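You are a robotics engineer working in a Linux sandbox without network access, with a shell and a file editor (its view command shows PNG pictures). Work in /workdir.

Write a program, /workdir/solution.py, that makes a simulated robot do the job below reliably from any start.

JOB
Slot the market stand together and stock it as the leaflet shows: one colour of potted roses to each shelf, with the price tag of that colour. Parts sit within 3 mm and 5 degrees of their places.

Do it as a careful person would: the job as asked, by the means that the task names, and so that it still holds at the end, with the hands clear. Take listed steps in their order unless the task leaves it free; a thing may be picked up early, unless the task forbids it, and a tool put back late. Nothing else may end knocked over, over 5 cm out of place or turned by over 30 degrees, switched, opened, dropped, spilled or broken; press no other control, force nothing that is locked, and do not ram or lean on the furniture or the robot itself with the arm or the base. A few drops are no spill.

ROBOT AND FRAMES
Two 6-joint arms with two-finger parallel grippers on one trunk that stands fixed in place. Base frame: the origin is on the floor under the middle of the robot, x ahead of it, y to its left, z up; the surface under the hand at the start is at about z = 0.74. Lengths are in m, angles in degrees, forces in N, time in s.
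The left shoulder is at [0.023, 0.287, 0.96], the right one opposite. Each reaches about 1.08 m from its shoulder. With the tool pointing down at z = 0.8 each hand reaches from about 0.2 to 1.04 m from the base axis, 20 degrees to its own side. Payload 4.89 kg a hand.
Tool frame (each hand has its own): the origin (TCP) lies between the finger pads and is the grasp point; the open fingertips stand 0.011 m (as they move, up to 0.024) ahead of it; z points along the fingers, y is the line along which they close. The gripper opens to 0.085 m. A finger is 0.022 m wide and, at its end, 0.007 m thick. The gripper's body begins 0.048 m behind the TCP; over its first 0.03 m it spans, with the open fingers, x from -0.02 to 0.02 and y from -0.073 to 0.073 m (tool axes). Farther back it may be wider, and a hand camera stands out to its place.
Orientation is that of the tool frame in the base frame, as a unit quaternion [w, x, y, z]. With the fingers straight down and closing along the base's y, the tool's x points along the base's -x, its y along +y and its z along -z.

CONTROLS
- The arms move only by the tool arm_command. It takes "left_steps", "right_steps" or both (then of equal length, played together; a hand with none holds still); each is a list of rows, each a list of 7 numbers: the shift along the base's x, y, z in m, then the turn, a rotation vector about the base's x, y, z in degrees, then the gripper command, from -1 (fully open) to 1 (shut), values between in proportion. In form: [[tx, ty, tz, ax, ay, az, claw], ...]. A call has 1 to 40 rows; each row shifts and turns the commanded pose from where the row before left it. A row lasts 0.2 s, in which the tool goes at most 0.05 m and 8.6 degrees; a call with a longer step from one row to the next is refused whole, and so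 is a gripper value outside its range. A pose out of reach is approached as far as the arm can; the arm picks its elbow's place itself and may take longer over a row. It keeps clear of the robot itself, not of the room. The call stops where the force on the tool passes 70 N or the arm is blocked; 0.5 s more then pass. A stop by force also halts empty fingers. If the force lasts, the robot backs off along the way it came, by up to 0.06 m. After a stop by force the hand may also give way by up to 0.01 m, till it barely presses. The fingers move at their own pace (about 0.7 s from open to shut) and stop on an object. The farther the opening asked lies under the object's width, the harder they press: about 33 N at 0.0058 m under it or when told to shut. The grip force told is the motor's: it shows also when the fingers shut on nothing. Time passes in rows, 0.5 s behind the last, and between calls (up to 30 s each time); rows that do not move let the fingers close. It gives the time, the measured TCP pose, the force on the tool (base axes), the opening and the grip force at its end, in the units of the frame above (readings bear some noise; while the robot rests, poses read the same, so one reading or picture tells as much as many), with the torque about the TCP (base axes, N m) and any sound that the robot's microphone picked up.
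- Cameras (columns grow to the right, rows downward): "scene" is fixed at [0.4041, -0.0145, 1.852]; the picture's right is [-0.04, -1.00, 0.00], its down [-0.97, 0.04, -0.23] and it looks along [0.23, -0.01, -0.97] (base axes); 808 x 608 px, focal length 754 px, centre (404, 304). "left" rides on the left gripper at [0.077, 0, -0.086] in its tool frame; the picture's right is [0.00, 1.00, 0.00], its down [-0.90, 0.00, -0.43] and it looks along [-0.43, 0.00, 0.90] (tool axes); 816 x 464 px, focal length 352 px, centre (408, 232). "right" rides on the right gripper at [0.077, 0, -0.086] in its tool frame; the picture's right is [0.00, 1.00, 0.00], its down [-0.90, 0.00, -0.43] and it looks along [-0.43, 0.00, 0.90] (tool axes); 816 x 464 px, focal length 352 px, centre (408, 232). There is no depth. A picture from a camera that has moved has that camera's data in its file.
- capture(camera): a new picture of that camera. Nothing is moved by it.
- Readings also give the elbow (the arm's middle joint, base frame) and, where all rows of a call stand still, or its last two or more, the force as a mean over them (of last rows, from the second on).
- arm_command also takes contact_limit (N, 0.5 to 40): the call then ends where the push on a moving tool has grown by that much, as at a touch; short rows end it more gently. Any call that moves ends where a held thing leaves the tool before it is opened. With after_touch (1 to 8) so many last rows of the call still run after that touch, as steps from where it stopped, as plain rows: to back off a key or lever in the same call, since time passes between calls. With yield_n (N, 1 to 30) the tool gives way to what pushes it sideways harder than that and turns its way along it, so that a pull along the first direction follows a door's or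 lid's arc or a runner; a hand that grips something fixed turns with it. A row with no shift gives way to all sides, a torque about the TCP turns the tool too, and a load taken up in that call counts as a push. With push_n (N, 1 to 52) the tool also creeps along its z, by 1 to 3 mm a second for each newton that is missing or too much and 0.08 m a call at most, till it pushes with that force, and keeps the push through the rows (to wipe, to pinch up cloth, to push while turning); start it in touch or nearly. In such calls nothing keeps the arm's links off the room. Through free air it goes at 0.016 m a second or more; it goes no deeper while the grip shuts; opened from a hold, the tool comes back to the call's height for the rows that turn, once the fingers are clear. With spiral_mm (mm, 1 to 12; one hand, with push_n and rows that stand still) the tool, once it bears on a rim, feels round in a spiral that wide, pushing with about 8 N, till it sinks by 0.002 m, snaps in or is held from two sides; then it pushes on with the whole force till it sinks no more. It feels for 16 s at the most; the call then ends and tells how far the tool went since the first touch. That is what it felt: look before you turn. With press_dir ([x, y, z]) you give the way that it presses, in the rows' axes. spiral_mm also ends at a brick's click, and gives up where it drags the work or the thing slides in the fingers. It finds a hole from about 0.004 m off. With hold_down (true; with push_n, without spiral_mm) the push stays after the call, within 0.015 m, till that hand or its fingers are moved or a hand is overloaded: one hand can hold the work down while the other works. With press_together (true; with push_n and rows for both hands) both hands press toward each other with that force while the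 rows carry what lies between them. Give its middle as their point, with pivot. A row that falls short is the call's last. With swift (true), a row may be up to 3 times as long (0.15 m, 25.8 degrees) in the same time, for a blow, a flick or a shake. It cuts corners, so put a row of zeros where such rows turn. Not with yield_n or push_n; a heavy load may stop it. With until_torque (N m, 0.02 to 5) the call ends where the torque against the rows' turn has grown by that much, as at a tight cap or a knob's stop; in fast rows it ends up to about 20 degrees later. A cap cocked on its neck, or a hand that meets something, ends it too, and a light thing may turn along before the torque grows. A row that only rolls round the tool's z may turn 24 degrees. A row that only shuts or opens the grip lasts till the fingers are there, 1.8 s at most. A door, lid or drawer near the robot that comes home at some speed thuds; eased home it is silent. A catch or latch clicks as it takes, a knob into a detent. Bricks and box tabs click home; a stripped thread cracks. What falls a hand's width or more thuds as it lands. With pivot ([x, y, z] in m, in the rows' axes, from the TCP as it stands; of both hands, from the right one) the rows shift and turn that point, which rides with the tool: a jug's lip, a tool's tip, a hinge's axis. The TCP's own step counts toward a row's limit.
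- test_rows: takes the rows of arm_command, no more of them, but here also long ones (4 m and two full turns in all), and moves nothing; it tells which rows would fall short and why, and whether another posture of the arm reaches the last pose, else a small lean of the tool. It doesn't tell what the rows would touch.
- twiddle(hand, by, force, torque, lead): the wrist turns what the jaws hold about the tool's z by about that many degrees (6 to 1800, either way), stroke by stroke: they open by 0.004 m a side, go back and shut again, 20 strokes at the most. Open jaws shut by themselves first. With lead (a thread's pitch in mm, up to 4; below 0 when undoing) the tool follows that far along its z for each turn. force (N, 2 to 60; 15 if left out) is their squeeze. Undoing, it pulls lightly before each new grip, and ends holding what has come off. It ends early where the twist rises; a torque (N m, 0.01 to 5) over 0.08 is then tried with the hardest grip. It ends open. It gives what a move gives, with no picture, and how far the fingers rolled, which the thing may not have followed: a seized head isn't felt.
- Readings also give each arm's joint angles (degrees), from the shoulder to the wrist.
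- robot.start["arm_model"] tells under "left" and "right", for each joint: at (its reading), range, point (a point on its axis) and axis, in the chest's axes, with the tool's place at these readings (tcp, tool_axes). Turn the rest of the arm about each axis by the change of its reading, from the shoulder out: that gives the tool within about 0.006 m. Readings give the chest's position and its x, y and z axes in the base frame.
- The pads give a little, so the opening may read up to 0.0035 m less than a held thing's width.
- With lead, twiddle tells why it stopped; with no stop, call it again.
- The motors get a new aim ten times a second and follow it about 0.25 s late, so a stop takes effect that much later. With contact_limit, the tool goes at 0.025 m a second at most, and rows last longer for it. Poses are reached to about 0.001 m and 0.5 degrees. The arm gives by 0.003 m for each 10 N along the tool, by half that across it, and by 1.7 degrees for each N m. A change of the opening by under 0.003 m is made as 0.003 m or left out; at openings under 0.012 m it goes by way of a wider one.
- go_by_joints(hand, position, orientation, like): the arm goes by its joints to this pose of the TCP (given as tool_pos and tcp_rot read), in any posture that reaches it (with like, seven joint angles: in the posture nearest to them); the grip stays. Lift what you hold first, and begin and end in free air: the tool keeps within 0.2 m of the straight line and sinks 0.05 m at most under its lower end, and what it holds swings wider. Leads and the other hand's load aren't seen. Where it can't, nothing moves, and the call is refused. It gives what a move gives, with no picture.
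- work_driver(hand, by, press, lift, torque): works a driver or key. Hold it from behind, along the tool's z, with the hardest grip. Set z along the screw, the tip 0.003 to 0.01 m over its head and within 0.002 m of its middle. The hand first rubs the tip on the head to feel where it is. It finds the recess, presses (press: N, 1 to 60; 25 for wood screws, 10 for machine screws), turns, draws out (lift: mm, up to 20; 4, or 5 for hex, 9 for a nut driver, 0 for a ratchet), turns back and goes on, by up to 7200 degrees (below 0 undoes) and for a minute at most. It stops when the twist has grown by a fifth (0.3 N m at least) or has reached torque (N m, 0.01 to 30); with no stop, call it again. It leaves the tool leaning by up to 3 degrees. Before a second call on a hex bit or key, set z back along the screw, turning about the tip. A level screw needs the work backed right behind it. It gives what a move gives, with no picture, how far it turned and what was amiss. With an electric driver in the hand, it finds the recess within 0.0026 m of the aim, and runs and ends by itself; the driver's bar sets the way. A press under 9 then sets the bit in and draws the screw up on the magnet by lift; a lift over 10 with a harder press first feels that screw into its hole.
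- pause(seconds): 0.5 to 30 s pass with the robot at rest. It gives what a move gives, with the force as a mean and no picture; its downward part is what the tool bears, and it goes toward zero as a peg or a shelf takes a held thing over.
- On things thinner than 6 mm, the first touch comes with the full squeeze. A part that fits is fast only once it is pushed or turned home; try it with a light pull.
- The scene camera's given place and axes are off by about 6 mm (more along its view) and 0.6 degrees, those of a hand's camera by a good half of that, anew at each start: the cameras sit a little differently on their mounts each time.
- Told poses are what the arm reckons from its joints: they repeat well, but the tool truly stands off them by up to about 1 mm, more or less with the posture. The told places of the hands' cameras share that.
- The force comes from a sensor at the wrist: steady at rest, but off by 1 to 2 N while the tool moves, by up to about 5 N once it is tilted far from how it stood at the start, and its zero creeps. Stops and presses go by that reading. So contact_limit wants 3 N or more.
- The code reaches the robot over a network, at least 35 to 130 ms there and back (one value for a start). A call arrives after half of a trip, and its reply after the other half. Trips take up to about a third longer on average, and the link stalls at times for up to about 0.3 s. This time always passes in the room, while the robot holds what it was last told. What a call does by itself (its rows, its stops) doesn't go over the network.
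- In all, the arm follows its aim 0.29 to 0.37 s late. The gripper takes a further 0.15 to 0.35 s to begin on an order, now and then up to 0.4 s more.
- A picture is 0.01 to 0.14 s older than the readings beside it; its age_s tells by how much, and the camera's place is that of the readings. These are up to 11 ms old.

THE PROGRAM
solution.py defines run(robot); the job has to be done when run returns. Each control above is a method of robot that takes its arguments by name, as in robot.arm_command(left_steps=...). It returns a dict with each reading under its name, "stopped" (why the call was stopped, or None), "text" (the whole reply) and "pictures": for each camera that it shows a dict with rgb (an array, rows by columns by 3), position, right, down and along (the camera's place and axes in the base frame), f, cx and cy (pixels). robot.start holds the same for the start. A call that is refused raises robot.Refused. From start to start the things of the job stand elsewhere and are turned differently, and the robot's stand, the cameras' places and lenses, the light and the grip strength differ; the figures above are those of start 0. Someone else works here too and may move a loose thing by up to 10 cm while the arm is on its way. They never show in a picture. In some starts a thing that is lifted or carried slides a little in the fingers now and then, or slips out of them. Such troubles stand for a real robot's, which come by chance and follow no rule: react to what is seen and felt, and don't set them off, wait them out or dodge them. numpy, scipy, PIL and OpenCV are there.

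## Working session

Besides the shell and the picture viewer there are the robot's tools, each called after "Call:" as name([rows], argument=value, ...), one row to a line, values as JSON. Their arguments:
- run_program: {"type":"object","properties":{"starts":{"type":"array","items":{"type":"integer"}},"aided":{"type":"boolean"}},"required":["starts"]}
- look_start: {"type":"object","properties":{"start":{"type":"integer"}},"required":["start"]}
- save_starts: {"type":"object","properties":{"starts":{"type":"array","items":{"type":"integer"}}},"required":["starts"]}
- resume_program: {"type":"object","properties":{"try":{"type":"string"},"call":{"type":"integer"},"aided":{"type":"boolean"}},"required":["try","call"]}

Start 0 reads:
clock: 0.0
left_tool_pos: [0.5927, 0.1323, 1.0338]
left_tcp_rot: [0.0, -0.001, 1.0, 0.0]
left_ft_force: [0.0, 0.0, 0.0]
left_moment: [0.0, 0.0, 0.0]
left_finger_gap: 0.0851
left_finger_force: 0.1
left_joint angles: [15.6, 15.0, 0.0, 88.9, 104.0, 90.0, 15.6]
left_elbow: [0.164, 0.3839, 1.3699]
right_tool_pos: [0.5267, -0.3413, 0.9916]
right_tcp_rot: [0.0, 0.0, 1.0, 0.0]
right_ft_force: [0.0, 0.0, 0.0]
right_moment: [0.0, 0.0, 0.0]
right_finger_gap: 0.0851
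right_finger_force: 0.1
right_joint angles: [-6.9, -1.1, 0.0, 113.8, 112.8, 90.0, -6.9]
right_elbow: [0.0531, -0.4119, 1.3849]
chest position: [0.0002, 0.0001, 0.9599]
chest axes: [[1.0, 0.0004, 0.0], [-0.0004, 1.0, 0.0], [0.0, 0.0, 1.0]]
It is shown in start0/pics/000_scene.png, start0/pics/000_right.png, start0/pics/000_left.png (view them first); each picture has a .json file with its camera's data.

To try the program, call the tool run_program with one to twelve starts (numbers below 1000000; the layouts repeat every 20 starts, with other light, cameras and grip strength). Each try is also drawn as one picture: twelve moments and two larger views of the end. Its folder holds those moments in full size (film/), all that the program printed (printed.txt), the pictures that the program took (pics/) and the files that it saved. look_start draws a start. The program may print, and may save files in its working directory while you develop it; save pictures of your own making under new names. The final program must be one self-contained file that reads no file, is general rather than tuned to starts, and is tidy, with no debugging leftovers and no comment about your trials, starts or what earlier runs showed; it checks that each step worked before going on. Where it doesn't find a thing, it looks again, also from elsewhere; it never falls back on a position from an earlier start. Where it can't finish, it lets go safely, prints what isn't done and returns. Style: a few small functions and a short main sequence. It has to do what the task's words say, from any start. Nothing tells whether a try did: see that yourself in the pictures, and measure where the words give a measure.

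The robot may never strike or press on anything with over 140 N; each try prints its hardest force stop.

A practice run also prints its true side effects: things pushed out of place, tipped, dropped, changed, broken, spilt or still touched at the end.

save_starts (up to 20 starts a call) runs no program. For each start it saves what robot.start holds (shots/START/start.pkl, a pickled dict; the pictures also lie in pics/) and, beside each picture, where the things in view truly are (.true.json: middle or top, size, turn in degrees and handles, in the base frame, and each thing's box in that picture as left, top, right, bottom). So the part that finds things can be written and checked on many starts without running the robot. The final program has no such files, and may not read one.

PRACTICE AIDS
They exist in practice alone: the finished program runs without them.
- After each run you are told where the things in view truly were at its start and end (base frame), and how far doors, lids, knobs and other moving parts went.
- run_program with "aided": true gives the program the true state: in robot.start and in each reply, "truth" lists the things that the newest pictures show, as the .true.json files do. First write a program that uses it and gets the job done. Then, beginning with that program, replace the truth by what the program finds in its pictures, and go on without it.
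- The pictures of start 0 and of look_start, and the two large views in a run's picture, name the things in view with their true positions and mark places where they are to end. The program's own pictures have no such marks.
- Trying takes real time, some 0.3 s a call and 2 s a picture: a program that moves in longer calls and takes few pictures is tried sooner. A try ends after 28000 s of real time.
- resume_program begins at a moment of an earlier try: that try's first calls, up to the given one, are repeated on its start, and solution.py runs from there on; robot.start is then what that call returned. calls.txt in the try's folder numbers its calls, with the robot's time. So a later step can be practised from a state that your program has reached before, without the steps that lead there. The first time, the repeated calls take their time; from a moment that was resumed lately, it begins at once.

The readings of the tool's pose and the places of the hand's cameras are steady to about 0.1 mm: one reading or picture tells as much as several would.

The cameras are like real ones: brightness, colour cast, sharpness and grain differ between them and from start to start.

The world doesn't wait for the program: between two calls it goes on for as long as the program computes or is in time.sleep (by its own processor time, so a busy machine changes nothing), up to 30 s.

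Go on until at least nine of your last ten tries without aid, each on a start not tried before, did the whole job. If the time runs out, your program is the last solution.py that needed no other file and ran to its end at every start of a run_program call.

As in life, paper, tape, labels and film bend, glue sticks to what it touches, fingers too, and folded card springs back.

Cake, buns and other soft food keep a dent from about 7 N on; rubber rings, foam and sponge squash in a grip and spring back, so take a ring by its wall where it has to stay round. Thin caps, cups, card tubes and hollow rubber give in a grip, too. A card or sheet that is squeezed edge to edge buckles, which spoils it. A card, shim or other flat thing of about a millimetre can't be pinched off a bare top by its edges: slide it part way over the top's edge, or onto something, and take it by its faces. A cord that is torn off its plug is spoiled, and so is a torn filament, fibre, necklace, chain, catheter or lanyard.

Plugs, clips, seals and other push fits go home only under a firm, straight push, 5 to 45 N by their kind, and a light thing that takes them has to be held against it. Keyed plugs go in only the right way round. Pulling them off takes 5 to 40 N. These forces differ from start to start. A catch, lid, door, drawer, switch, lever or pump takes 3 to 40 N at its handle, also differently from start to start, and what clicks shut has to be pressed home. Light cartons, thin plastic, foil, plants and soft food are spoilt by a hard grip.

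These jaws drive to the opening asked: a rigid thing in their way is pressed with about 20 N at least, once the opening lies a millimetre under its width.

```bash
cd /workdir; ls -laR . | head -50; cat start0/pics/*.json; nproc; free -g; python3 -c "import cv2, scipy, numpy; print(cv2.__version__, scipy.__version__, numpy.__version__)"
```

```text
.:
total 16
drwxr-xr-x  4 agent agent 4096 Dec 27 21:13 .
drwxr-xr-x 22 root  root  4096 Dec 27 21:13 ..
drwxr-xr-x  2 agent agent 4096 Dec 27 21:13 pics
drwxr-xr-x  3 agent agent 4096 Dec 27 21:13 start0

./pics:
total 8
drwxr-xr-x 2 agent agent 4096 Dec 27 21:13 .
drwxr-xr-x 4 agent agent 4096 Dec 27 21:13 ..

./start0:
total 12
drwxr-xr-x 3 agent agent 4096 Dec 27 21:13 .
drwxr-xr-x 4 agent agent 4096 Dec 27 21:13 ..
drwxr-xr-x 2 agent agent 4096 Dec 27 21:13 pics

./start0/pics:
total 1784
drwxr-xr-x 2 agent agent   4096 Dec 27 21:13 .
drwxr-xr-x 3 agent agent   4096 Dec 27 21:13 ..
-rw-r--r-- 1 agent agent    194 Jan  1  1970 000_left.json
-rw-r--r-- 1 agent agent 576427 Jan  1  1970 000_left.png
-rw-r--r-- 1 agent agent    195 Jan  1  1970 000_right.json
-rw-r--r-- 1 agent agent 588250 Jan  1  1970 000_right.png
-rw-r--r-- 1 agent agent    198 Jan  1  1970 000_scene.json
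-rw-r--r-- 1 agent agent 638417 Jan  1  1970 000_scene.png
{"position": [0.5151, 0.1326, 1.1193], "right": [-0.0014, 1.0, 0.0004], "down": [0.9024, 0.0011, 0.4309], "along": [0.4309, 0.001, -0.9024], "f": 352.1, "cx": 408.0, "cy": 232.0, "age_s": 0.042}{"position": [0.4498, -0.3415, 1.078], "right": [-0.0009, 1.0, 0.0016], "down": [0.9023, 0.0001, 0.4311], "along": [0.4311, 0.0019, -0.9023], "f": 352.1, "cx": 408.0, "cy": 232.0, "age_s": 0.021}{"position": [0.4041, -0.0145, 1.852], "right": [-0.0447, -0.999, 0.0], "down": [-0.9719, 0.0435, -0.2314], "along": [0.2312, -0.0103, -0.9729], "f": 754.1, "cx": 404.0, "cy": 304.0, "age_s": 0.045}2
               total        used        free      shared  buff/cache   available
Mem:               3           0           3           0           0           3
Swap:              0           0           0
4.12.0 1.16.1 2.3.5
```

View /workdir/start0/pics/000_scene.png

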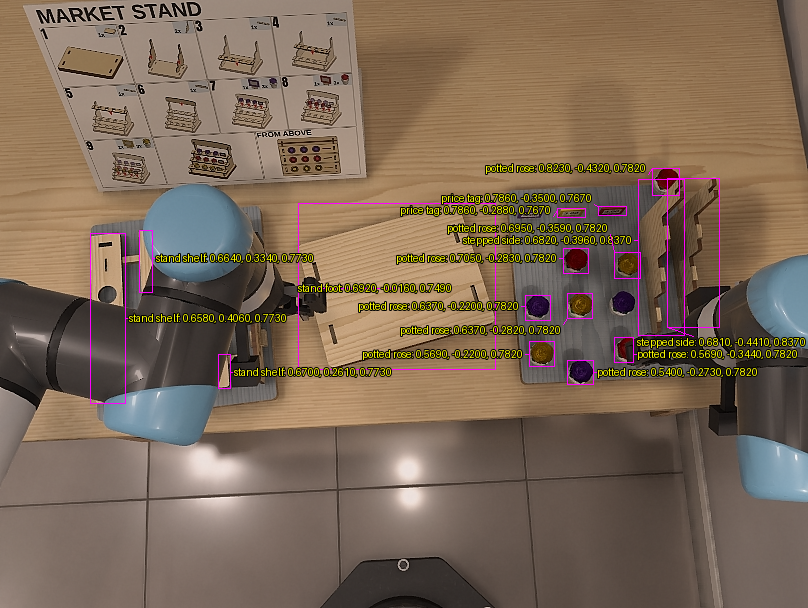

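View /workdir/start0/pics/000_right.png

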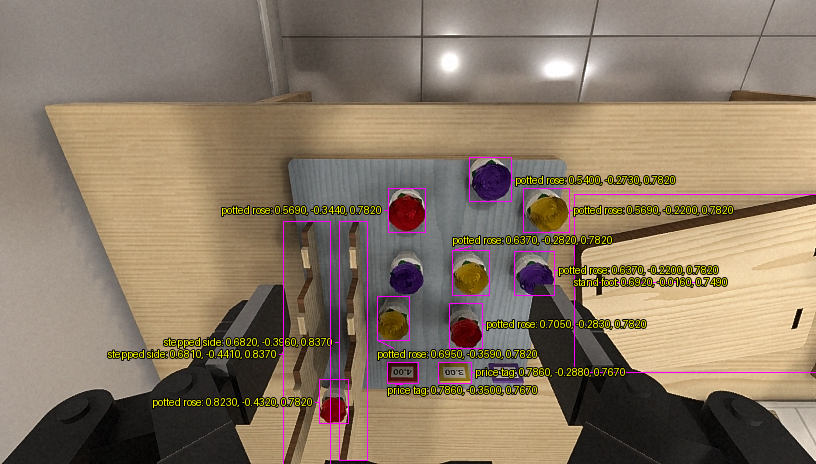

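View /workdir/start0/pics/000_left.png

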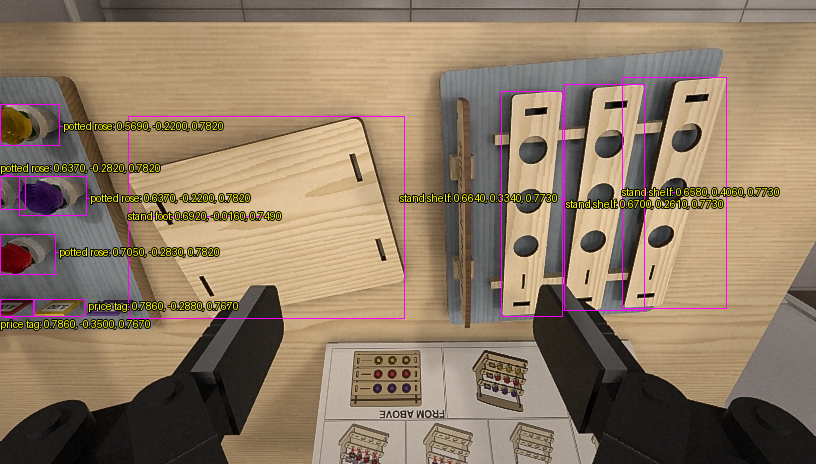

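Call:
save_starts(starts=[0,1,2,3,4,5,6,7,8,9,10,11,12,13,14,15,16,17,18,19])

```text
shots/0: start.pkl, pics/000_scene.true.json, pics/000_right.true.json, pics/000_left.true.json
shots/1: start.pkl, pics/000_scene.true.json, pics/000_right.true.json, pics/000_left.true.json
shots/2: start.pkl, pics/000_scene.true.json, pics/000_right.true.json, pics/000_left.true.json
shots/3: start.pkl, pics/000_scene.true.json, pics/000_right.true.json, pics/000_left.true.json
shots/4: start.pkl, pics/000_scene.true.json, pics/000_right.true.json, pics/000_left.true.json
shots/5: start.pkl, pics/000_scene.true.json, pics/000_right.true.json, pics/000_left.true.json
shots/6: start.pkl, pics/000_scene.true.json, pics/000_right.true.json, pics/000_left.true.json
shots/7: start.pkl, pics/000_scene.true.json, pics/000_right.true.json, pics/000_left.true.json
shots/8: start.pkl, pics/000_scene.true.json, pics/000_right.true.json, pics/000_left.true.json
shots/9: start.pkl, pics/000_scene.true.json, pics/000_right.true.json, pics/000_left.true.json
shots/10: start.pkl, pics/000_scene.true.json, pics/000_right.true.json, pics/000_left.true.json
shots/11: start.pkl, pics/000_scene.true.json, pics/000_right.true.json, pics/000_left.true.json
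shots/12: start.pkl, pics/000_scene.true.json, pics/000_right.true.json, pics/000_left.true.json
shots/13: start.pkl, pics/000_scene.true.json, pics/000_right.true.json, pics/000_left.true.json
shots/14: start.pkl, pics/000_scene.true.json, pics/000_right.true.json, pics/000_left.true.json
shots/15: start.pkl, pics/000_scene.true.json, pics/000_right.true.json, pics/000_left.true.json
shots/16: start.pkl, pics/000_scene.true.json, pics/000_right.true.json, pics/000_left.true.json
shots/17: start.pkl, pics/000_scene.true.json, pics/000_right.true.json, pics/000_left.true.json
shots/18: start.pkl, pics/000_scene.true.json, pics/000_right.true.json, pics/000_left.true.json
shots/19: start.pkl, pics/000_scene.true.json, pics/000_right.true.json, pics/000_left.true.json
```

Call:
look_start(start=1)

```text
clock: 0.0
left_tool_pos: [0.5384, 0.1568, 1.0351]
left_tcp_rot: [0.0, 0.0, 1.0, 0.0]
left_ft_force: [0.0, 0.0, 0.0]
left_moment: [0.0, 0.0, 0.0]
left_finger_gap: 0.0851
left_finger_force: 0.0
left_joint angles: [14.6, 6.9, 0.0, 98.6, 105.5, 90.0, 14.6]
left_elbow: [0.1079, 0.4, 1.382]
right_tool_pos: [0.6629, -0.4037, 0.9998]
right_tcp_rot: [0.0, 0.0, 1.0, 0.0]
right_ft_force: [0.0, 0.0, 0.0]
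right_moment: [0.0, 0.0, 0.0]
right_finger_gap: 0.0851
right_finger_force: 0.0
right_joint angles: [-11.3, 16.0, 0.0, 92.8, 108.9, 90.0, -11.3]
right_elbow: [0.1761, -0.4363, 1.368]
chest position: [-0.0001, 0.0, 0.9599]
chest axes: [[1.0, 0.0, 0.0], [0.0, 1.0, 0.0], [0.0, 0.0, 1.0]]
pictures: runs/002_start1/pics/000_scene.png, runs/002_start1/pics/000_right.png, runs/002_start1/pics/000_left.png
```

```bash
cd /workdir; ls shots/0 shots/0/pics; cat shots/0/pics/000_scene.true.json; echo; cat shots/0/pics/000_left.true.json; echo; python3 -c "
import pickle
s=pickle.load(open('shots/0/start.pkl','rb'))
for k,v in s.items():
    if k!='pictures': print(k, ':', v)
print({k:list(v.keys()) for k,v in s['pictures'].items()})
"
```

```text
shots/0:
pics
start.pkl

shots/0/pics:
000_left.json
000_left.png
000_left.true.json
000_right.json
000_right.png
000_right.true.json
000_scene.json
000_scene.png
000_scene.true.json
{"time_s": 0.0, "things": [{"name": "stand foot", "centre": [0.692, -0.016, 0.749], "size": [0.256, 0.196, 0.018], "yaw": -77.0, "tilt": 0, "foot_top_z": [0.74, 0.758], "box": [298, 203, 495, 369]}, {"name": "stepped side", "centre": [0.682, -0.396, 0.837], "size": [0.006, 0.176, 0.182], "yaw": -90.0, "tilt": 0, "foot_top_z": [0.746, 0.928], "box": [638, 179, 684, 335]}, {"name": "stepped side", "centre": [0.681, -0.441, 0.837], "size": [0.006, 0.176, 0.182], "yaw": -90.0, "tilt": 0, "foot_top_z": [0.746, 0.928], "box": [667, 178, 719, 327]}, {"name": "stand shelf", "centre": [0.658, 0.406, 0.773], "size": [0.252, 0.045, 0.006], "yaw": 5.0, "tilt": 0, "foot_top_z": [0.77, 0.776], "box": [90, 233, 125, 403]}, {"name": "potted rose", "centre": [0.637, -0.282, 0.782], "size": [0.032, 0.032, 0.048], "yaw": -90.0, "tilt": 0, "foot_top_z": [0.758, 0.806], "box": [567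, 293, 592, 318]}, {"name": "potted rose", "centre": [0.569, -0.22, 0.782], "size": [0.032, 0.032, 0.048], "yaw": -90.0, "tilt": 0, "foot_top_z": [0.758, 0.806], "box": [529, 341, 554, 366]}, {"name": "potted rose", "centre": [0.695, -0.359, 0.782], "size": [0.032, 0.032, 0.048], "yaw": -25.0, "tilt": 0, "foot_top_z": [0.758, 0.806], "box": [614, 252, 640, 278]}, {"name": "price tag", "centre": [0.786, -0.288, 0.767], "size": [0.036, 0.003, 0.038], "yaw": -90.0, "tilt": 0, "foot_top_z": [0.748, 0.786], "box": [557, 208, 585, 217]}, {"name": "stand shelf", "centre": [0.664, 0.334, 0.773], "size": [0.252, 0.045, 0.006], "yaw": 5.0, "tilt": 0, "foot_top_z": [0.77, 0.776], "box": [139, 230, 152, 292]}, {"name": "potted rose", "centre": [0.569, -0.344, 0.782], "size": [0.032, 0.032, 0.048], "yaw": -90.0, "tilt": 0, "foot_top_z": [0.758, 0.806], "box": [614, 337, 633, 362]}, {"name": "potted rose", "centre": [0.823, -0.432, 0.782], "size": [0.032, 0.032, 0.048], "yaw": -74.0, "tilt": 0, "foot_top_z": [0.758, 0.806], "box": [652, 168, 679, 195]}, {"name": "potted rose", "centre": [0.705, -0.283, 0.782], "size": [0.032, 0.032, 0.048], "yaw": -90.0, "tilt": 0, "foot_top_z": [0.758, 0.806], "box": [563, 248, 588, 273]}, {"name": "price tag", "centre": [0.786, -0.35, 0.767], "size": [0.036, 0.003, 0.038], "yaw": -90.0, "tilt": 0, "foot_top_z": [0.748, 0.786], "box": [598, 206, 626, 215]}, {"name": "stand shelf", "centre": [0.67, 0.261, 0.773], "size": [0.252, 0.045, 0.006], "yaw": 5.0, "tilt": 0, "foot_top_z": [0.77, 0.776], "box": [218, 354, 230, 388]}, {"name": "potted rose", "centre": [0.637, -0.22, 0.782], "size": [0.032, 0.032, 0.048], "yaw": -90.0, "tilt": 0, "foot_top_z": [0.758, 0.806], "box": [525, 295, 550, 320]}, {"name": "potted rose", "centre": [0.54, -0.273, 0.782], "size":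 [0.032, 0.032, 0.048], "yaw": 35.0, "tilt": 0, "foot_top_z": [0.758, 0.806], "box": [567, 360, 593, 384]}]}
{"time_s": 0.0, "things": [{"name": "stand foot", "centre": [0.692, -0.016, 0.749], "size": [0.256, 0.196, 0.018], "yaw": -77.0, "tilt": 0, "foot_top_z": [0.74, 0.758], "box": [128, 116, 404, 318]}, {"name": "stepped side", "centre": [0.682, -0.396, 0.837], "size": [0.006, 0.176, 0.182], "yaw": -90.0, "tilt": 0, "foot_top_z": [0.746, 0.928]}, {"name": "stepped side", "centre": [0.681, -0.441, 0.837], "size": [0.006, 0.176, 0.182], "yaw": -90.0, "tilt": 0, "foot_top_z": [0.746, 0.928]}, {"name": "stand shelf", "centre": [0.658, 0.406, 0.773], "size": [0.252, 0.045, 0.006], "yaw": 5.0, "tilt": 0, "foot_top_z": [0.77, 0.776], "box": [622, 77, 726, 308]}, {"name": "potted rose", "centre": [0.637, -0.282, 0.782], "size": [0.032, 0.032, 0.048], "yaw": -90.0, "tilt": 0, "foot_top_z": [0.758, 0.806], "box": [0, 176, 25, 209]}, {"name": "potted rose", "centre": [0.569, -0.22, 0.782], "size": [0.032, 0.032, 0.048], "yaw": -90.0, "tilt": 0, "foot_top_z": [0.758, 0.806], "box": [0, 104, 59, 145]}, {"name": "potted rose", "centre": [0.695, -0.359, 0.782], "size": [0.032, 0.032, 0.048], "yaw": -25.0, "tilt": 0, "foot_top_z": [0.758, 0.806]}, {"name": "price tag", "centre": [0.786, -0.288, 0.767], "size": [0.036, 0.003, 0.038], "yaw": -90.0, "tilt": 0, "foot_top_z": [0.748, 0.786], "box": [33, 299, 84, 316]}, {"name": "stand shelf", "centre": [0.664, 0.334, 0.773], "size": [0.252, 0.045, 0.006], "yaw": 5.0, "tilt": 0, "foot_top_z": [0.77, 0.776], "box": [564, 84, 644, 310]}, {"name": "potted rose", "centre": [0.569, -0.344, 0.782], "size": [0.032, 0.032, 0.048], "yaw": -90.0, "tilt": 0, "foot_top_z": [0.758, 0.806]}, {"name": "potted rose", "centre": [0.823, -0.432, 0.782], "size":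 [0.032, 0.032, 0.048], "yaw": -74.0, "tilt": 0, "foot_top_z": [0.758, 0.806]}, {"name": "potted rose", "centre": [0.705, -0.283, 0.782], "size": [0.032, 0.032, 0.048], "yaw": -90.0, "tilt": 0, "foot_top_z": [0.758, 0.806], "box": [0, 234, 55, 274]}, {"name": "price tag", "centre": [0.786, -0.35, 0.767], "size": [0.036, 0.003, 0.038], "yaw": -90.0, "tilt": 0, "foot_top_z": [0.748, 0.786], "box": [0, 299, 34, 316]}, {"name": "stand shelf", "centre": [0.67, 0.261, 0.773], "size": [0.252, 0.045, 0.006], "yaw": 5.0, "tilt": 0, "foot_top_z": [0.77, 0.776], "box": [501, 91, 562, 316]}, {"name": "potted rose", "centre": [0.637, -0.22, 0.782], "size": [0.032, 0.032, 0.048], "yaw": -90.0, "tilt": 0, "foot_top_z": [0.758, 0.806], "box": [19, 176, 86, 215]}, {"name": "potted rose", "centre": [0.54, -0.273, 0.782], "size": [0.032, 0.032, 0.048], "yaw": 35.0, "tilt": 0, "foot_top_z": [0.758, 0.806]}]}
stopped : None
text : clock: 0.0
left_tool_pos: [0.5927, 0.1323, 1.0338]
left_tcp_rot: [0.0, -0.001, 1.0, 0.0]
left_ft_force: [0.0, 0.0, 0.0]
left_moment: [0.0, 0.0, 0.0]
left_finger_gap: 0.0851
left_finger_force: 0.1
left_joint angles: [15.6, 15.0, 0.0, 88.9, 104.0, 90.0, 15.6]
left_elbow: [0.164, 0.3839, 1.3699]
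right_tool_pos: [0.5267, -0.3413, 0.9916]
right_tcp_rot: [0.0, 0.0, 1.0, 0.0]
right_ft_force: [0.0, 0.0, 0.0]
right_moment: [0.0, 0.0, 0.0]
right_finger_gap: 0.0851
right_finger_force: 0.1
right_joint angles: [-6.9, -1.1, 0.0, 113.8, 112.8, 90.0, -6.9]
right_elbow: [0.0531, -0.4119, 1.3849]
chest position: [0.0002, 0.0001, 0.9599]
chest axes: [[1.0, 0.0004, 0.0], [-0.0004, 1.0, 0.0], [0.0, 0.0, 1.0]]
clock : 0.0
left_tool_pos : [0.5927, 0.1323, 1.0338]
left_tcp_rot : [0.0, -0.001, 1.0, 0.0]
left_ft_force : [0.0, 0.0, 0.0]
left_moment : [0.0, 0.0, 0.0]
left_finger_gap : 0.0851
left_finger_force : 0.1
left_joint angles : [15.6, 15.0, 0.0, 88.9, 104.0, 90.0, 15.6]
left_elbow : [0.164, 0.3839, 1.3699]
right_tool_pos : [0.5267, -0.3413, 0.9916]
right_tcp_rot : [0.0, 0.0, 1.0, 0.0]
right_ft_force : [0.0, 0.0, 0.0]
right_moment : [0.0, 0.0, 0.0]
right_finger_gap : 0.0851
right_finger_force : 0.1
right_joint angles : [-6.9, -1.1, 0.0, 113.8, 112.8, 90.0, -6.9]
right_elbow : [0.0531, -0.4119, 1.3849]
chest position : [0.0002, 0.0001, 0.9599]
chest axes : [[1.0, 0.0004, 0.0], [-0.0004, 1.0, 0.0], [0.0, 0.0, 1.0]]
arm_model : {'left': {'at': [15.59, 15.03, 0.0, 88.92, 103.97, 89.98, 15.62], 'range': [[-170.0, 170.0], [-95.0, 112.0], [0.0, 0.0], [2.0, 164.0], [-66.0, 273.0], [-170.0, 170.0], [-175.0, 175.0]], 'point': [[0.06, 0.42, 0.0], [0.0229, 0.2871, 0.0], [0.0229, 0.2871, 0.0], [0.1643, 0.3836, 0.4105], [0.5307, 0.2814, 0.3159], [0.4966, 0.1591, 0.3159], [0.5929, 0.1321, 0.216]], 'axis': [[0.0, 0.0, -1.0], [0.2688, 0.9632, 0.0], [0.0, 0.0, 0.0], [0.2688, 0.9632, 0.0], [-0.2688, -0.9632, 0.0], [0.9632, -0.2688, 0.0003], [-0.0002, 0.0005, 1.0]], 'slides': [False, False, False, False, False, False, False], 'tcp': [0.593, 0.1321, 0.0739], 'tool_axes': [[-1.0, -0.0005, -0.0002], [-0.0005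, 1.0, -0.0005], [0.0002, -0.0005, -1.0]]}, 'right': {'at': [-6.92, -1.07, 0.0, 113.79, 112.76, 89.96, -6.94], 'range': [[-170.0, 170.0], [-95.0, 112.0], [0.0, 0.0], [2.0, 164.0], [-66.0, 273.0], [-170.0, 170.0], [-175.0, 175.0]], 'point': [[0.06, -0.42, 0.0], [0.0766, -0.283, 0.0], [0.0766, -0.283, 0.0], [0.053, -0.4121, 0.4249], [0.4119, -0.4556, 0.2735], [0.4272, -0.3296, 0.2735], [0.5266, -0.3416, 0.1736]], 'axis': [[0.0, 0.0, 1.0], [0.1204, 0.9927, 0.0], [0.0, 0.0, 0.0], [0.1204, 0.9927, 0.0], [-0.1204, -0.9927, 0.0], [-0.9927, 0.1204, -0.0007], [0.0008, 0.0005, -1.0]], 'slides': [False, False, False, False, False, False, False], 'tcp': [0.5267, -0.3415, 0.0316], 'tool_axes': [[-1.0, -0.0004, -0.0008], [-0.0004, 1.0, 0.0005], [0.0008, 0.0005, -1.0]]}}
{'scene': ['position', 'right', 'down', 'along', 'f', 'cx', 'cy', 'age_s', 'rgb'], 'right': ['position', 'right', 'down', 'along', 'f', 'cx', 'cy', 'age_s', 'rgb'], 'left': ['position', 'right', 'down', 'along', 'f', 'cx', 'cy', 'age_s', 'rgb']}
```

View /workdir/runs/002_start1/pics/000_scene.png

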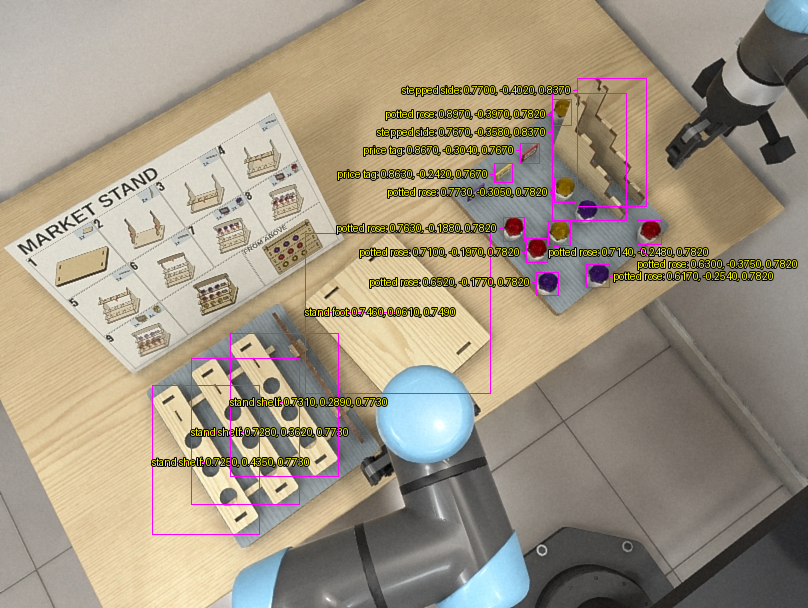

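```bash
cd /workdir; mkdir -p dev; cat > dev/sheet.py <<'E'
import pickle, numpy as np, cv2
for cam in ['scene']:
  for part in range(4):
    ims=[]
    for s in range(part*5,part*5+5):
        d=pickle.load(open(f'shots/{s}/start.pkl','rb'))
        im=d['pictures'][cam]['rgb'][:,:,::-1].copy()
        print(s, im.shape, d['pictures'][cam]['position'], d['pictures'][cam]['f'], d['pictures']['left']['f'], d['pictures']['left']['rgb'].shape)
        im=cv2.resize(im,(666,500))
        cv2.putText(im,str(s),(10,490),0,1,(0,0,255),2)
        ims.append(im)
    ims.append(np.zeros_like(ims[0]))
    cv2.imwrite(f'dev/sheet_{cam}_{part}.png',np.vstack([np.hstack(ims[:3]),np.hstack(ims[3:])]))
E
python3 dev/sheet.py
python3 - <<'E'
import json
for s in range(20):
    th={}
    for c in ['scene','left','right']:
        for t in json.load(open(f'/workdir/shots/{s}/pics/000_{c}.true.json'))['things']:
            th[(t['name'],tuple(t['centre']))]=t
    print('---',s)
    for k in sorted(th):
        t=th[k]
        if t['name']!='potted rose': print(t['name'],t['centre'],t['size'],t['yaw'],t['tilt'],t['foot_top_z'], {k:v for k,v in t.items() if k not in('name','centre','size','yaw','tilt','foot_top_z','box')})
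    print('roses',[(k[1][0],k[1][1]) for k in sorted(th) if k[0]=='potted rose'])
E
```

```text
0 (608, 808, 3) [ 0.4041 -0.0145  1.852 ] 754.1 352.1 (464, 816, 3)
1 (608, 808, 3) [0.4898 0.2008 1.8403] 671.5 352.1 (464, 816, 3)
2 (608, 808, 3) [0.4815 0.0998 1.8589] 738.2 352.1 (464, 816, 3)
3 (608, 808, 3) [0.4781 0.2668 1.8368] 666.2 352.1 (464, 816, 3)
4 (608, 808, 3) [ 0.2691 -0.0034  1.8388] 712.0 352.1 (464, 816, 3)
5 (608, 808, 3) [0.4384 0.08   1.8128] 733.3 352.1 (464, 816, 3)
6 (608, 808, 3) [0.406  0.255  1.8891] 636.6 352.1 (464, 816, 3)
7 (608, 808, 3) [0.2365 0.7015 1.4284] 664.6 352.1 (464, 816, 3)
8 (608, 808, 3) [ 0.5475 -0.0884  1.8556] 494.3 352.1 (464, 816, 3)
9 (608, 808, 3) [0.4168 0.7262 1.3868] 638.0 352.1 (464, 816, 3)
10 (608, 808, 3) [0.277  0.2239 2.1946] 835.2 352.1 (464, 816, 3)
11 (608, 808, 3) [ 0.504  -0.0916  1.8283] 712.0 352.1 (464, 816, 3)
12 (608, 808, 3) [0.4504 0.0258 1.7914] 682.8 352.1 (464, 816, 3)
13 (608, 808, 3) [0.4171 0.0986 1.8536] 591.9 352.1 (464, 816, 3)
14 (608, 808, 3) [ 0.538  -0.1163  1.8585] 511.6 352.1 (464, 816, 3)
15 (608, 808, 3) [0.4325 0.738  1.9868] 702.5 352.1 (464, 816, 3)
16 (608, 808, 3) [ 0.6137 -0.3457  1.8278] 508.5 352.1 (464, 816, 3)
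17 (608, 808, 3) [ 0.243  -0.1426  1.8753] 684.7 352.1 (464, 816, 3)
18 (608, 808, 3) [ 0.482  -0.015   1.8572] 778.9 352.1 (464, 816, 3)
19 (608, 808, 3) [0.3444 0.1517 1.8401] 676.2 352.1 (464, 816, 3)
--- 0
price tag [0.786, -0.35, 0.767] [0.036, 0.003, 0.038] -90.0 0 [0.748, 0.786] {}
price tag [0.786, -0.288, 0.767] [0.036, 0.003, 0.038] -90.0 0 [0.748, 0.786] {}
stand foot [0.692, -0.016, 0.749] [0.256, 0.196, 0.018] -77.0 0 [0.74, 0.758] {}
stand shelf [0.658, 0.406, 0.773] [0.252, 0.045, 0.006] 5.0 0 [0.77, 0.776] {}
stand shelf [0.664, 0.334, 0.773] [0.252, 0.045, 0.006] 5.0 0 [0.77, 0.776] {}
stand shelf [0.67, 0.261, 0.773] [0.252, 0.045, 0.006] 5.0 0 [0.77, 0.776] {}
stepped side [0.681, -0.441, 0.837] [0.006, 0.176, 0.182] -90.0 0 [0.746, 0.928] {}
stepped side [0.682, -0.396, 0.837] [0.006, 0.176, 0.182] -90.0 0 [0.746, 0.928] {}
roses [(0.54, -0.273), (0.569, -0.344), (0.569, -0.22), (0.637, -0.282), (0.637, -0.22), (0.695, -0.359), (0.705, -0.283), (0.823, -0.432)]
--- 1
price tag [0.863, -0.242, 0.767] [0.036, 0.003, 0.038] -86.0 0 [0.748, 0.786] {}
price tag [0.867, -0.304, 0.767] [0.036, 0.003, 0.038] -86.0 0 [0.748, 0.786] {}
stand foot [0.746, 0.061, 0.749] [0.256, 0.196, 0.018] -172.0 0 [0.74, 0.758] {}
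stand shelf [0.725, 0.435, 0.773] [0.252, 0.045, 0.006] 2.0 0 [0.77, 0.776] {}
stand shelf [0.728, 0.362, 0.773] [0.252, 0.045, 0.006] 2.0 0 [0.77, 0.776] {}
stand shelf [0.731, 0.289, 0.773] [0.252, 0.045, 0.006] 2.0 0 [0.77, 0.776] {}
stepped side [0.767, -0.358, 0.837] [0.006, 0.176, 0.182] -86.0 0 [0.746, 0.928] {}
stepped side [0.77, -0.402, 0.837] [0.006, 0.176, 0.182] -86.0 0 [0.746, 0.928] {}
roses [(0.617, -0.254), (0.63, -0.375), (0.652, -0.177), (0.71, -0.197), (0.714, -0.248), (0.763, -0.188), (0.773, -0.305), (0.897, -0.397)]
--- 2
price tag [0.807, -0.176, 0.767] [0.036, 0.003, 0.038] -86.0 0 [0.748, 0.786] {}
price tag [0.811, -0.238, 0.767] [0.036, 0.003, 0.038] -86.0 0 [0.748, 0.786] {}
stand foot [0.693, 0.082, 0.749] [0.256, 0.196, 0.018] -11.0 0 [0.74, 0.758] {}
stand shelf [0.676, 0.478, 0.773] [0.252, 0.045, 0.006] 2.0 0 [0.77, 0.776] {}
stand shelf [0.678, 0.405, 0.773] [0.252, 0.045, 0.006] 2.0 0 [0.77, 0.776] {}
stand shelf [0.681, 0.332, 0.773] [0.252, 0.045, 0.006] 2.0 0 [0.77, 0.776] {}
stepped side [0.711, -0.291, 0.837] [0.006, 0.176, 0.182] -86.0 0 [0.746, 0.928] {}
stepped side [0.714, -0.336, 0.837] [0.006, 0.176, 0.182] -86.0 0 [0.746, 0.928] {}
roses [(0.51, -0.333), (0.561, -0.257), (0.581, -0.13), (0.59, -0.186), (0.653, -0.119), (0.658, -0.181), (0.709, -0.125), (0.993, -0.285)]
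--- 3
price tag [0.823, -0.327, 0.767] [0.036, 0.003, 0.038] -83.0 0 [0.748, 0.786] {}
price tag [0.83, -0.389, 0.767] [0.036, 0.003, 0.038] -83.0 0 [0.748, 0.786] {}
stand foot [0.759, -0.069, 0.749] [0.256, 0.196, 0.018] -82.0 0 [0.74, 0.758] {}
stand shelf [0.721, 0.326, 0.773] [0.252, 0.045, 0.006] 2.0 0 [0.77, 0.776] {}
stand shelf [0.724, 0.253, 0.773] [0.252, 0.045, 0.006] 2.0 0 [0.77, 0.776] {}
stand shelf [0.727, 0.18, 0.773] [0.252, 0.045, 0.006] 2.0 0 [0.77, 0.776] {}
stepped side [0.732, -0.446, 0.837] [0.006, 0.176, 0.182] -83.0 0 [0.746, 0.928] {}
stepped side [0.737, -0.491, 0.837] [0.006, 0.176, 0.182] -83.0 0 [0.746, 0.928] {}
roses [(0.576, -0.349), (0.58, -0.421), (0.588, -0.482), (0.599, -0.286), (0.674, -0.339), (0.699, -0.283), (0.742, -0.332), (0.752, -0.265)]
--- 4
price tag [0.752, -0.339, 0.767] [0.036, 0.003, 0.038] -87.0 0 [0.748, 0.786] {}
price tag [0.756, -0.401, 0.767] [0.036, 0.003, 0.038] -87.0 0 [0.748, 0.786] {}
stand foot [0.644, -0.039, 0.749] [0.256, 0.196, 0.018] 5.0 0 [0.74, 0.758] {}
stand shelf [0.614, 0.254, 0.773] [0.252, 0.045, 0.006] 0.0 0 [0.77, 0.776] {}
stand shelf [0.614, 0.327, 0.773] [0.252, 0.045, 0.006] 0.0 0 [0.77, 0.776] {}
stand shelf [0.615, 0.181, 0.773] [0.252, 0.045, 0.006] 0.0 0 [0.77, 0.776] {}
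stepped side [0.654, -0.453, 0.837] [0.006, 0.176, 0.182] -87.0 0 [0.746, 0.928] {}
stepped side [0.657, -0.498, 0.837] [0.006, 0.176, 0.182] -87.0 0 [0.746, 0.928] {}
roses [(0.459, -0.331), (0.521, -0.448), (0.543, -0.286), (0.598, -0.351), (0.599, -0.281), (0.623, -0.409), (0.667, -0.277), (0.69, -0.371)]
--- 5
price tag [0.772, -0.339, 0.767] [0.036, 0.003, 0.038] -91.0 0 [0.748, 0.786] {}
price tag [0.773, -0.277, 0.767] [0.036, 0.003, 0.038] -91.0 0 [0.748, 0.786] {}
stand foot [0.702, -0.032, 0.749] [0.256, 0.196, 0.018] -91.0 0 [0.74, 0.758] {}
stand shelf [0.673, 0.238, 0.773] [0.252, 0.045, 0.006] -4.0 0 [0.77, 0.776] {}
stand shelf [0.678, 0.311, 0.773] [0.252, 0.045, 0.006] -4.0 0 [0.77, 0.776] {}
stand shelf [0.683, 0.384, 0.773] [0.252, 0.045, 0.006] -4.0 0 [0.77, 0.776] {}
stepped side [0.666, -0.429, 0.837] [0.006, 0.176, 0.182] -91.0 0 [0.746, 0.928] {}
stepped side [0.667, -0.384, 0.837] [0.006, 0.176, 0.182] -91.0 0 [0.746, 0.928] {}
roses [(0.521, -0.342), (0.542, -0.426), (0.556, -0.269), (0.557, -0.207), (0.691, -0.333), (0.692, -0.271), (0.693, -0.209), (0.796, -0.406)]
--- 6
price tag [0.729, -0.287, 0.767] [0.036, 0.003, 0.038] -85.0 0 [0.748, 0.786] {}
price tag [0.734, -0.349, 0.767] [0.036, 0.003, 0.038] -85.0 0 [0.748, 0.786] {}
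stand foot [0.672, -0.022, 0.749] [0.256, 0.196, 0.018] -84.0 0 [0.74, 0.758] {}
stand shelf [0.615, 0.404, 0.773] [0.252, 0.045, 0.006] 5.0 0 [0.77, 0.776] {}
stand shelf [0.621, 0.331, 0.773] [0.252, 0.045, 0.006] 5.0 0 [0.77, 0.776] {}
stand shelf [0.627, 0.259, 0.773] [0.252, 0.045, 0.006] 5.0 0 [0.77, 0.776] {}
stepped side [0.635, -0.404, 0.837] [0.006, 0.176, 0.182] -85.0 0 [0.746, 0.928] {}
stepped side [0.639, -0.449, 0.837] [0.006, 0.176, 0.182] -85.0 0 [0.746, 0.928] {}
roses [(0.477, -0.273), (0.509, -0.398), (0.514, -0.448), (0.574, -0.234), (0.586, -0.285), (0.642, -0.228), (0.648, -0.29), (0.769, -0.417)]
--- 7
price tag [0.77, -0.278, 0.767] [0.036, 0.003, 0.038] -89.0 0 [0.748, 0.786] {}
price tag [0.771, -0.34, 0.767] [0.036, 0.003, 0.038] -89.0 0 [0.748, 0.786] {}
stand foot [0.649, -0.011, 0.749] [0.256, 0.196, 0.018] -84.0 0 [0.74, 0.758] {}
stand shelf [0.631, 0.243, 0.773] [0.252, 0.045, 0.006] -4.0 0 [0.77, 0.776] {}
stand shelf [0.636, 0.315, 0.773] [0.252, 0.045, 0.006] -4.0 0 [0.77, 0.776] {}
stand shelf [0.641, 0.388, 0.773] [0.252, 0.045, 0.006] -4.0 0 [0.77, 0.776] {}
stepped side [0.668, -0.389, 0.837] [0.006, 0.176, 0.182] -89.0 0 [0.746, 0.928] {}
stepped side [0.669, -0.434, 0.837] [0.006, 0.176, 0.182] -89.0 0 [0.746, 0.928] {}
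roses [(0.543, -0.23), (0.553, -0.278), (0.615, -0.307), (0.619, -0.215), (0.671, -0.28), (0.687, -0.213), (0.694, -0.342), (0.803, -0.442)]
--- 8
price tag [0.779, -0.29, 0.767] [0.036, 0.003, 0.038] -90.0 0 [0.748, 0.786] {}
price tag [0.779, -0.228, 0.767] [0.036, 0.003, 0.038] -90.0 0 [0.748, 0.786] {}
stand foot [0.706, 0.061, 0.749] [0.256, 0.196, 0.018] 180.0 0 [0.74, 0.758] {}
stand shelf [0.674, 0.448, 0.773] [0.252, 0.045, 0.006] 1.0 0 [0.77, 0.776] {}
stand shelf [0.675, 0.375, 0.773] [0.252, 0.045, 0.006] 1.0 0 [0.77, 0.776] {}
stand shelf [0.676, 0.302, 0.773] [0.252, 0.045, 0.006] 1.0 0 [0.77, 0.776] {}
stepped side [0.675, -0.38, 0.837] [0.006, 0.176, 0.182] -90.0 0 [0.746, 0.928] {}
stepped side [0.675, -0.335, 0.837] [0.006, 0.176, 0.182] -90.0 0 [0.746, 0.928] {}
roses [(0.536, -0.23), (0.542, -0.147), (0.577, -0.301), (0.611, -0.163), (0.63, -0.222), (0.698, -0.222), (0.698, -0.16), (0.799, -0.363)]
--- 9
price tag [0.78, -0.399, 0.767] [0.036, 0.003, 0.038] -90.0 0 [0.748, 0.786] {}
price tag [0.78, -0.337, 0.767] [0.036, 0.003, 0.038] -90.0 0 [0.748, 0.786] {}
stand foot [0.733, -0.066, 0.749] [0.256, 0.196, 0.018] -85.0 0 [0.74, 0.758] {}
stand shelf [0.657, 0.325, 0.773] [0.252, 0.045, 0.006] 3.0 0 [0.77, 0.776] {}
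stand shelf [0.661, 0.252, 0.773] [0.252, 0.045, 0.006] 3.0 0 [0.77, 0.776] {}
stand shelf [0.665, 0.179, 0.773] [0.252, 0.045, 0.006] 3.0 0 [0.77, 0.776] {}
stepped side [0.676, -0.49, 0.837] [0.006, 0.176, 0.182] -90.0 0 [0.746, 0.928] {}
stepped side [0.676, -0.445, 0.837] [0.006, 0.176, 0.182] -90.0 0 [0.746, 0.928] {}
roses [(0.535, -0.489), (0.55, -0.287), (0.57, -0.352), (0.631, -0.332), (0.631, -0.27), (0.699, -0.394), (0.699, -0.332), (0.701, -0.256)]
--- 10
price tag [0.799, -0.181, 0.767] [0.036, 0.003, 0.038] -83.0 0 [0.748, 0.786] {}
price tag [0.806, -0.242, 0.767] [0.036, 0.003, 0.038] -83.0 0 [0.748, 0.786] {}
stand foot [0.691, 0.082, 0.749] [0.256, 0.196, 0.018] -88.0 0 [0.74, 0.758] {}
stand shelf [0.668, 0.337, 0.773] [0.252, 0.045, 0.006] -4.0 0 [0.77, 0.776] {}
stand shelf [0.673, 0.41, 0.773] [0.252, 0.045, 0.006] -4.0 0 [0.77, 0.776] {}
stand shelf [0.677, 0.483, 0.773] [0.252, 0.045, 0.006] -4.0 0 [0.77, 0.776] {}
stepped side [0.708, -0.3, 0.837] [0.006, 0.176, 0.182] -83.0 0 [0.746, 0.928] {}
stepped side [0.713, -0.345, 0.837] [0.006, 0.176, 0.182] -83.0 0 [0.746, 0.928] {}
roses [(0.551, -0.194), (0.56, -0.131), (0.567, -0.338), (0.59, -0.263), (0.602, -0.182), (0.66, -0.234), (0.718, -0.172), (0.739, -0.224)]
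--- 11
price tag [0.861, -0.38, 0.767] [0.036, 0.003, 0.038] -88.0 0 [0.748, 0.786] {}
price tag [0.862, -0.442, 0.767] [0.036, 0.003, 0.038] -88.0 0 [0.748, 0.786] {}
stand foot [0.767, -0.121, 0.749] [0.256, 0.196, 0.018] -92.0 0 [0.74, 0.758] {}
stand shelf [0.712, 0.307, 0.773] [0.252, 0.045, 0.006] 5.0 0 [0.77, 0.776] {}
stand shelf [0.718, 0.234, 0.773] [0.252, 0.045, 0.006] 5.0 0 [0.77, 0.776] {}
stand shelf [0.725, 0.162, 0.773] [0.252, 0.045, 0.006] 5.0 0 [0.77, 0.776] {}
stepped side [0.76, -0.491, 0.837] [0.006, 0.176, 0.182] -88.0 0 [0.746, 0.928] {}
stepped side [0.761, -0.536, 0.837] [0.006, 0.176, 0.182] -88.0 0 [0.746, 0.928] {}
roses [(0.566, -0.336), (0.618, -0.522), (0.632, -0.396), (0.642, -0.319), (0.697, -0.368), (0.71, -0.317), (0.778, -0.315), (0.793, -0.392)]
--- 12
price tag [0.879, -0.394, 0.767] [0.036, 0.003, 0.038] -92.0 0 [0.748, 0.786] {}
price tag [0.881, -0.332, 0.767] [0.036, 0.003, 0.038] -92.0 0 [0.748, 0.786] {}
stand foot [0.792, -0.042, 0.749] [0.256, 0.196, 0.018] -91.0 0 [0.74, 0.758] {}
stand shelf [0.76, 0.205, 0.773] [0.252, 0.045, 0.006] -6.0 0 [0.77, 0.776] {}
stand shelf [0.767, 0.277, 0.773] [0.252, 0.045, 0.006] -6.0 0 [0.77, 0.776] {}
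stand shelf [0.774, 0.35, 0.773] [0.252, 0.045, 0.006] -6.0 0 [0.77, 0.776] {}
stepped side [0.773, -0.482, 0.837] [0.006, 0.176, 0.182] -92.0 0 [0.746, 0.928] {}
stepped side [0.774, -0.437, 0.837] [0.006, 0.176, 0.182] -92.0 0 [0.746, 0.928] {}
roses [(0.629, -0.311), (0.631, -0.389), (0.64, -0.458), (0.704, -0.374), (0.734, -0.261), (0.796, -0.287), (0.813, -0.354), (0.848, -0.257)]
--- 13
price tag [0.776, -0.368, 0.767] [0.036, 0.003, 0.038] -82.0 0 [0.748, 0.786] {}
price tag [0.785, -0.43, 0.767] [0.036, 0.003, 0.038] -82.0 0 [0.748, 0.786] {}
stand foot [0.715, -0.125, 0.749] [0.256, 0.196, 0.018] -90.0 0 [0.74, 0.758] {}
stand shelf [0.663, 0.275, 0.773] [0.252, 0.045, 0.006] 6.0 0 [0.77, 0.776] {}
stand shelf [0.67, 0.203, 0.773] [0.252, 0.045, 0.006] 6.0 0 [0.77, 0.776] {}
stand shelf [0.678, 0.13, 0.773] [0.252, 0.045, 0.006] 6.0 0 [0.77, 0.776] {}
stepped side [0.689, -0.491, 0.837] [0.006, 0.176, 0.182] -82.0 0 [0.746, 0.928] {}
stepped side [0.696, -0.535, 0.837] [0.006, 0.176, 0.182] -82.0 0 [0.746, 0.928] {}
roses [(0.552, -0.505), (0.552, -0.334), (0.561, -0.395), (0.597, -0.67), (0.606, -0.347), (0.696, -0.384), (0.698, -0.453), (0.835, -0.494)]
--- 14
price tag [0.77, -0.284, 0.767] [0.036, 0.003, 0.038] -85.0 0 [0.748, 0.786] {}
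price tag [0.775, -0.345, 0.767] [0.036, 0.003, 0.038] -85.0 0 [0.748, 0.786] {}
stand foot [0.722, -0.038, 0.749] [0.256, 0.196, 0.018] -90.0 0 [0.74, 0.758] {}
stand shelf [0.667, 0.382, 0.773] [0.252, 0.045, 0.006] 4.0 0 [0.77, 0.776] {}
stand shelf [0.672, 0.309, 0.773] [0.252, 0.045, 0.006] 4.0 0 [0.77, 0.776] {}
stand shelf [0.677, 0.237, 0.773] [0.252, 0.045, 0.006] 4.0 0 [0.77, 0.776] {}
stepped side [0.675, -0.4, 0.837] [0.006, 0.176, 0.182] -85.0 0 [0.746, 0.928] {}
stepped side [0.679, -0.444, 0.837] [0.006, 0.176, 0.182] -85.0 0 [0.746, 0.928] {}
roses [(0.534, -0.225), (0.537, -0.428), (0.554, -0.296), (0.558, -0.358), (0.604, -0.265), (0.673, -0.295), (0.694, -0.347), (0.71, -0.212)]
--- 15
price tag [0.81, -0.276, 0.767] [0.036, 0.003, 0.038] -85.0 0 [0.748, 0.786] {}
price tag [0.815, -0.338, 0.767] [0.036, 0.003, 0.038] -85.0 0 [0.748, 0.786] {}
stand foot [0.691, -0.029, 0.749] [0.256, 0.196, 0.018] -92.0 0 [0.74, 0.758] {}
stand shelf [0.659, 0.381, 0.773] [0.252, 0.045, 0.006] 8.0 0 [0.77, 0.776] {}
stand shelf [0.669, 0.308, 0.773] [0.252, 0.045, 0.006] 8.0 0 [0.77, 0.776] {}
stand shelf [0.679, 0.236, 0.773] [0.252, 0.045, 0.006] 8.0 0 [0.77, 0.776] {}
stepped side [0.715, -0.392, 0.837] [0.006, 0.176, 0.182] -85.0 0 [0.746, 0.928] {}
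stepped side [0.719, -0.437, 0.837] [0.006, 0.176, 0.182] -85.0 0 [0.746, 0.928] {}
roses [(0.559, -0.292), (0.559, -0.219), (0.572, -0.401), (0.653, -0.302), (0.656, -0.221), (0.731, -0.284), (0.739, -0.333), (0.894, -0.556)]
--- 16
price tag [0.791, -0.35, 0.767] [0.036, 0.003, 0.038] -86.0 0 [0.748, 0.786] {}
price tag [0.796, -0.412, 0.767] [0.036, 0.003, 0.038] -86.0 0 [0.748, 0.786] {}
stand foot [0.719, -0.082, 0.749] [0.256, 0.196, 0.018] -99.0 0 [0.74, 0.758] {}
stand shelf [0.679, 0.2, 0.773] [0.252, 0.045, 0.006] -4.0 0 [0.77, 0.776] {}
stand shelf [0.684, 0.273, 0.773] [0.252, 0.045, 0.006] -4.0 0 [0.77, 0.776] {}
stand shelf [0.689, 0.346, 0.773] [0.252, 0.045, 0.006] -4.0 0 [0.77, 0.776] {}
stepped side [0.695, -0.465, 0.837] [0.006, 0.176, 0.182] -86.0 0 [0.746, 0.928] {}
stepped side [0.698, -0.51, 0.837] [0.006, 0.176, 0.182] -86.0 0 [0.746, 0.928] {}
roses [(0.547, -0.476), (0.555, -0.418), (0.564, -0.309), (0.575, -0.36), (0.638, -0.293), (0.642, -0.355), (0.71, -0.351), (0.83, -0.496)]
--- 17
price tag [0.746, -0.278, 0.767] [0.036, 0.003, 0.038] -86.0 0 [0.748, 0.786] {}
price tag [0.751, -0.34, 0.767] [0.036, 0.003, 0.038] -86.0 0 [0.748, 0.786] {}
stand foot [0.651, -0.012, 0.749] [0.256, 0.196, 0.018] -87.0 0 [0.74, 0.758] {}
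stand shelf [0.628, 0.243, 0.773] [0.252, 0.045, 0.006] -3.0 0 [0.77, 0.776] {}
stand shelf [0.631, 0.316, 0.773] [0.252, 0.045, 0.006] -3.0 0 [0.77, 0.776] {}
stand shelf [0.634, 0.389, 0.773] [0.252, 0.045, 0.006] -3.0 0 [0.77, 0.776] {}
stepped side [0.651, -0.394, 0.837] [0.006, 0.176, 0.182] -86.0 0 [0.746, 0.928] {}
stepped side [0.655, -0.438, 0.837] [0.006, 0.176, 0.182] -86.0 0 [0.746, 0.928] {}
roses [(0.504, -0.353), (0.525, -0.228), (0.545, -0.28), (0.593, -0.223), (0.606, -0.335), (0.66, -0.217), (0.661, -0.268), (0.795, -0.548)]
--- 18
price tag [0.844, -0.431, 0.767] [0.036, 0.003, 0.038] -91.0 0 [0.748, 0.786] {}
price tag [0.846, -0.369, 0.767] [0.036, 0.003, 0.038] -91.0 0 [0.748, 0.786] {}
stand foot [0.765, -0.125, 0.749] [0.256, 0.196, 0.018] -90.0 0 [0.74, 0.758] {}
stand shelf [0.725, 0.124, 0.773] [0.252, 0.045, 0.006] -3.0 0 [0.77, 0.776] {}
stand shelf [0.729, 0.197, 0.773] [0.252, 0.045, 0.006] -3.0 0 [0.77, 0.776] {}
stand shelf [0.732, 0.27, 0.773] [0.252, 0.045, 0.006] -3.0 0 [0.77, 0.776] {}
stepped side [0.739, -0.52, 0.837] [0.006, 0.176, 0.182] -91.0 0 [0.746, 0.928] {}
stepped side [0.74, -0.475, 0.837] [0.006, 0.176, 0.182] -91.0 0 [0.746, 0.928] {}
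roses [(0.595, -0.42), (0.629, -0.36), (0.7, -0.288), (0.707, -0.352), (0.764, -0.425), (0.764, -0.378), (0.784, -0.314), (0.924, -0.553)]
--- 19
price tag [0.676, -0.237, 0.767] [0.036, 0.003, 0.038] -86.0 0 [0.748, 0.786] {}
price tag [0.68, -0.299, 0.767] [0.036, 0.003, 0.038] -86.0 0 [0.748, 0.786] {}
stand foot [0.628, 0.03, 0.749] [0.256, 0.196, 0.018] -90.0 0 [0.74, 0.758] {}
stand shelf [0.556, 0.425, 0.773] [0.252, 0.045, 0.006] 8.0 0 [0.77, 0.776] {}
stand shelf [0.567, 0.353, 0.773] [0.252, 0.045, 0.006] 8.0 0 [0.77, 0.776] {}
stand shelf [0.577, 0.281, 0.773] [0.252, 0.045, 0.006] 8.0 0 [0.77, 0.776] {}
stepped side [0.579, -0.352, 0.837] [0.006, 0.176, 0.182] -86.0 0 [0.746, 0.928] {}
stepped side [0.582, -0.397, 0.837] [0.006, 0.176, 0.182] -86.0 0 [0.746, 0.928] {}
roses [(0.435, -0.393), (0.451, -0.301), (0.453, -0.173), (0.537, -0.165), (0.546, -0.241), (0.549, -0.312), (0.61, -0.249), (0.638, -0.163)]
```

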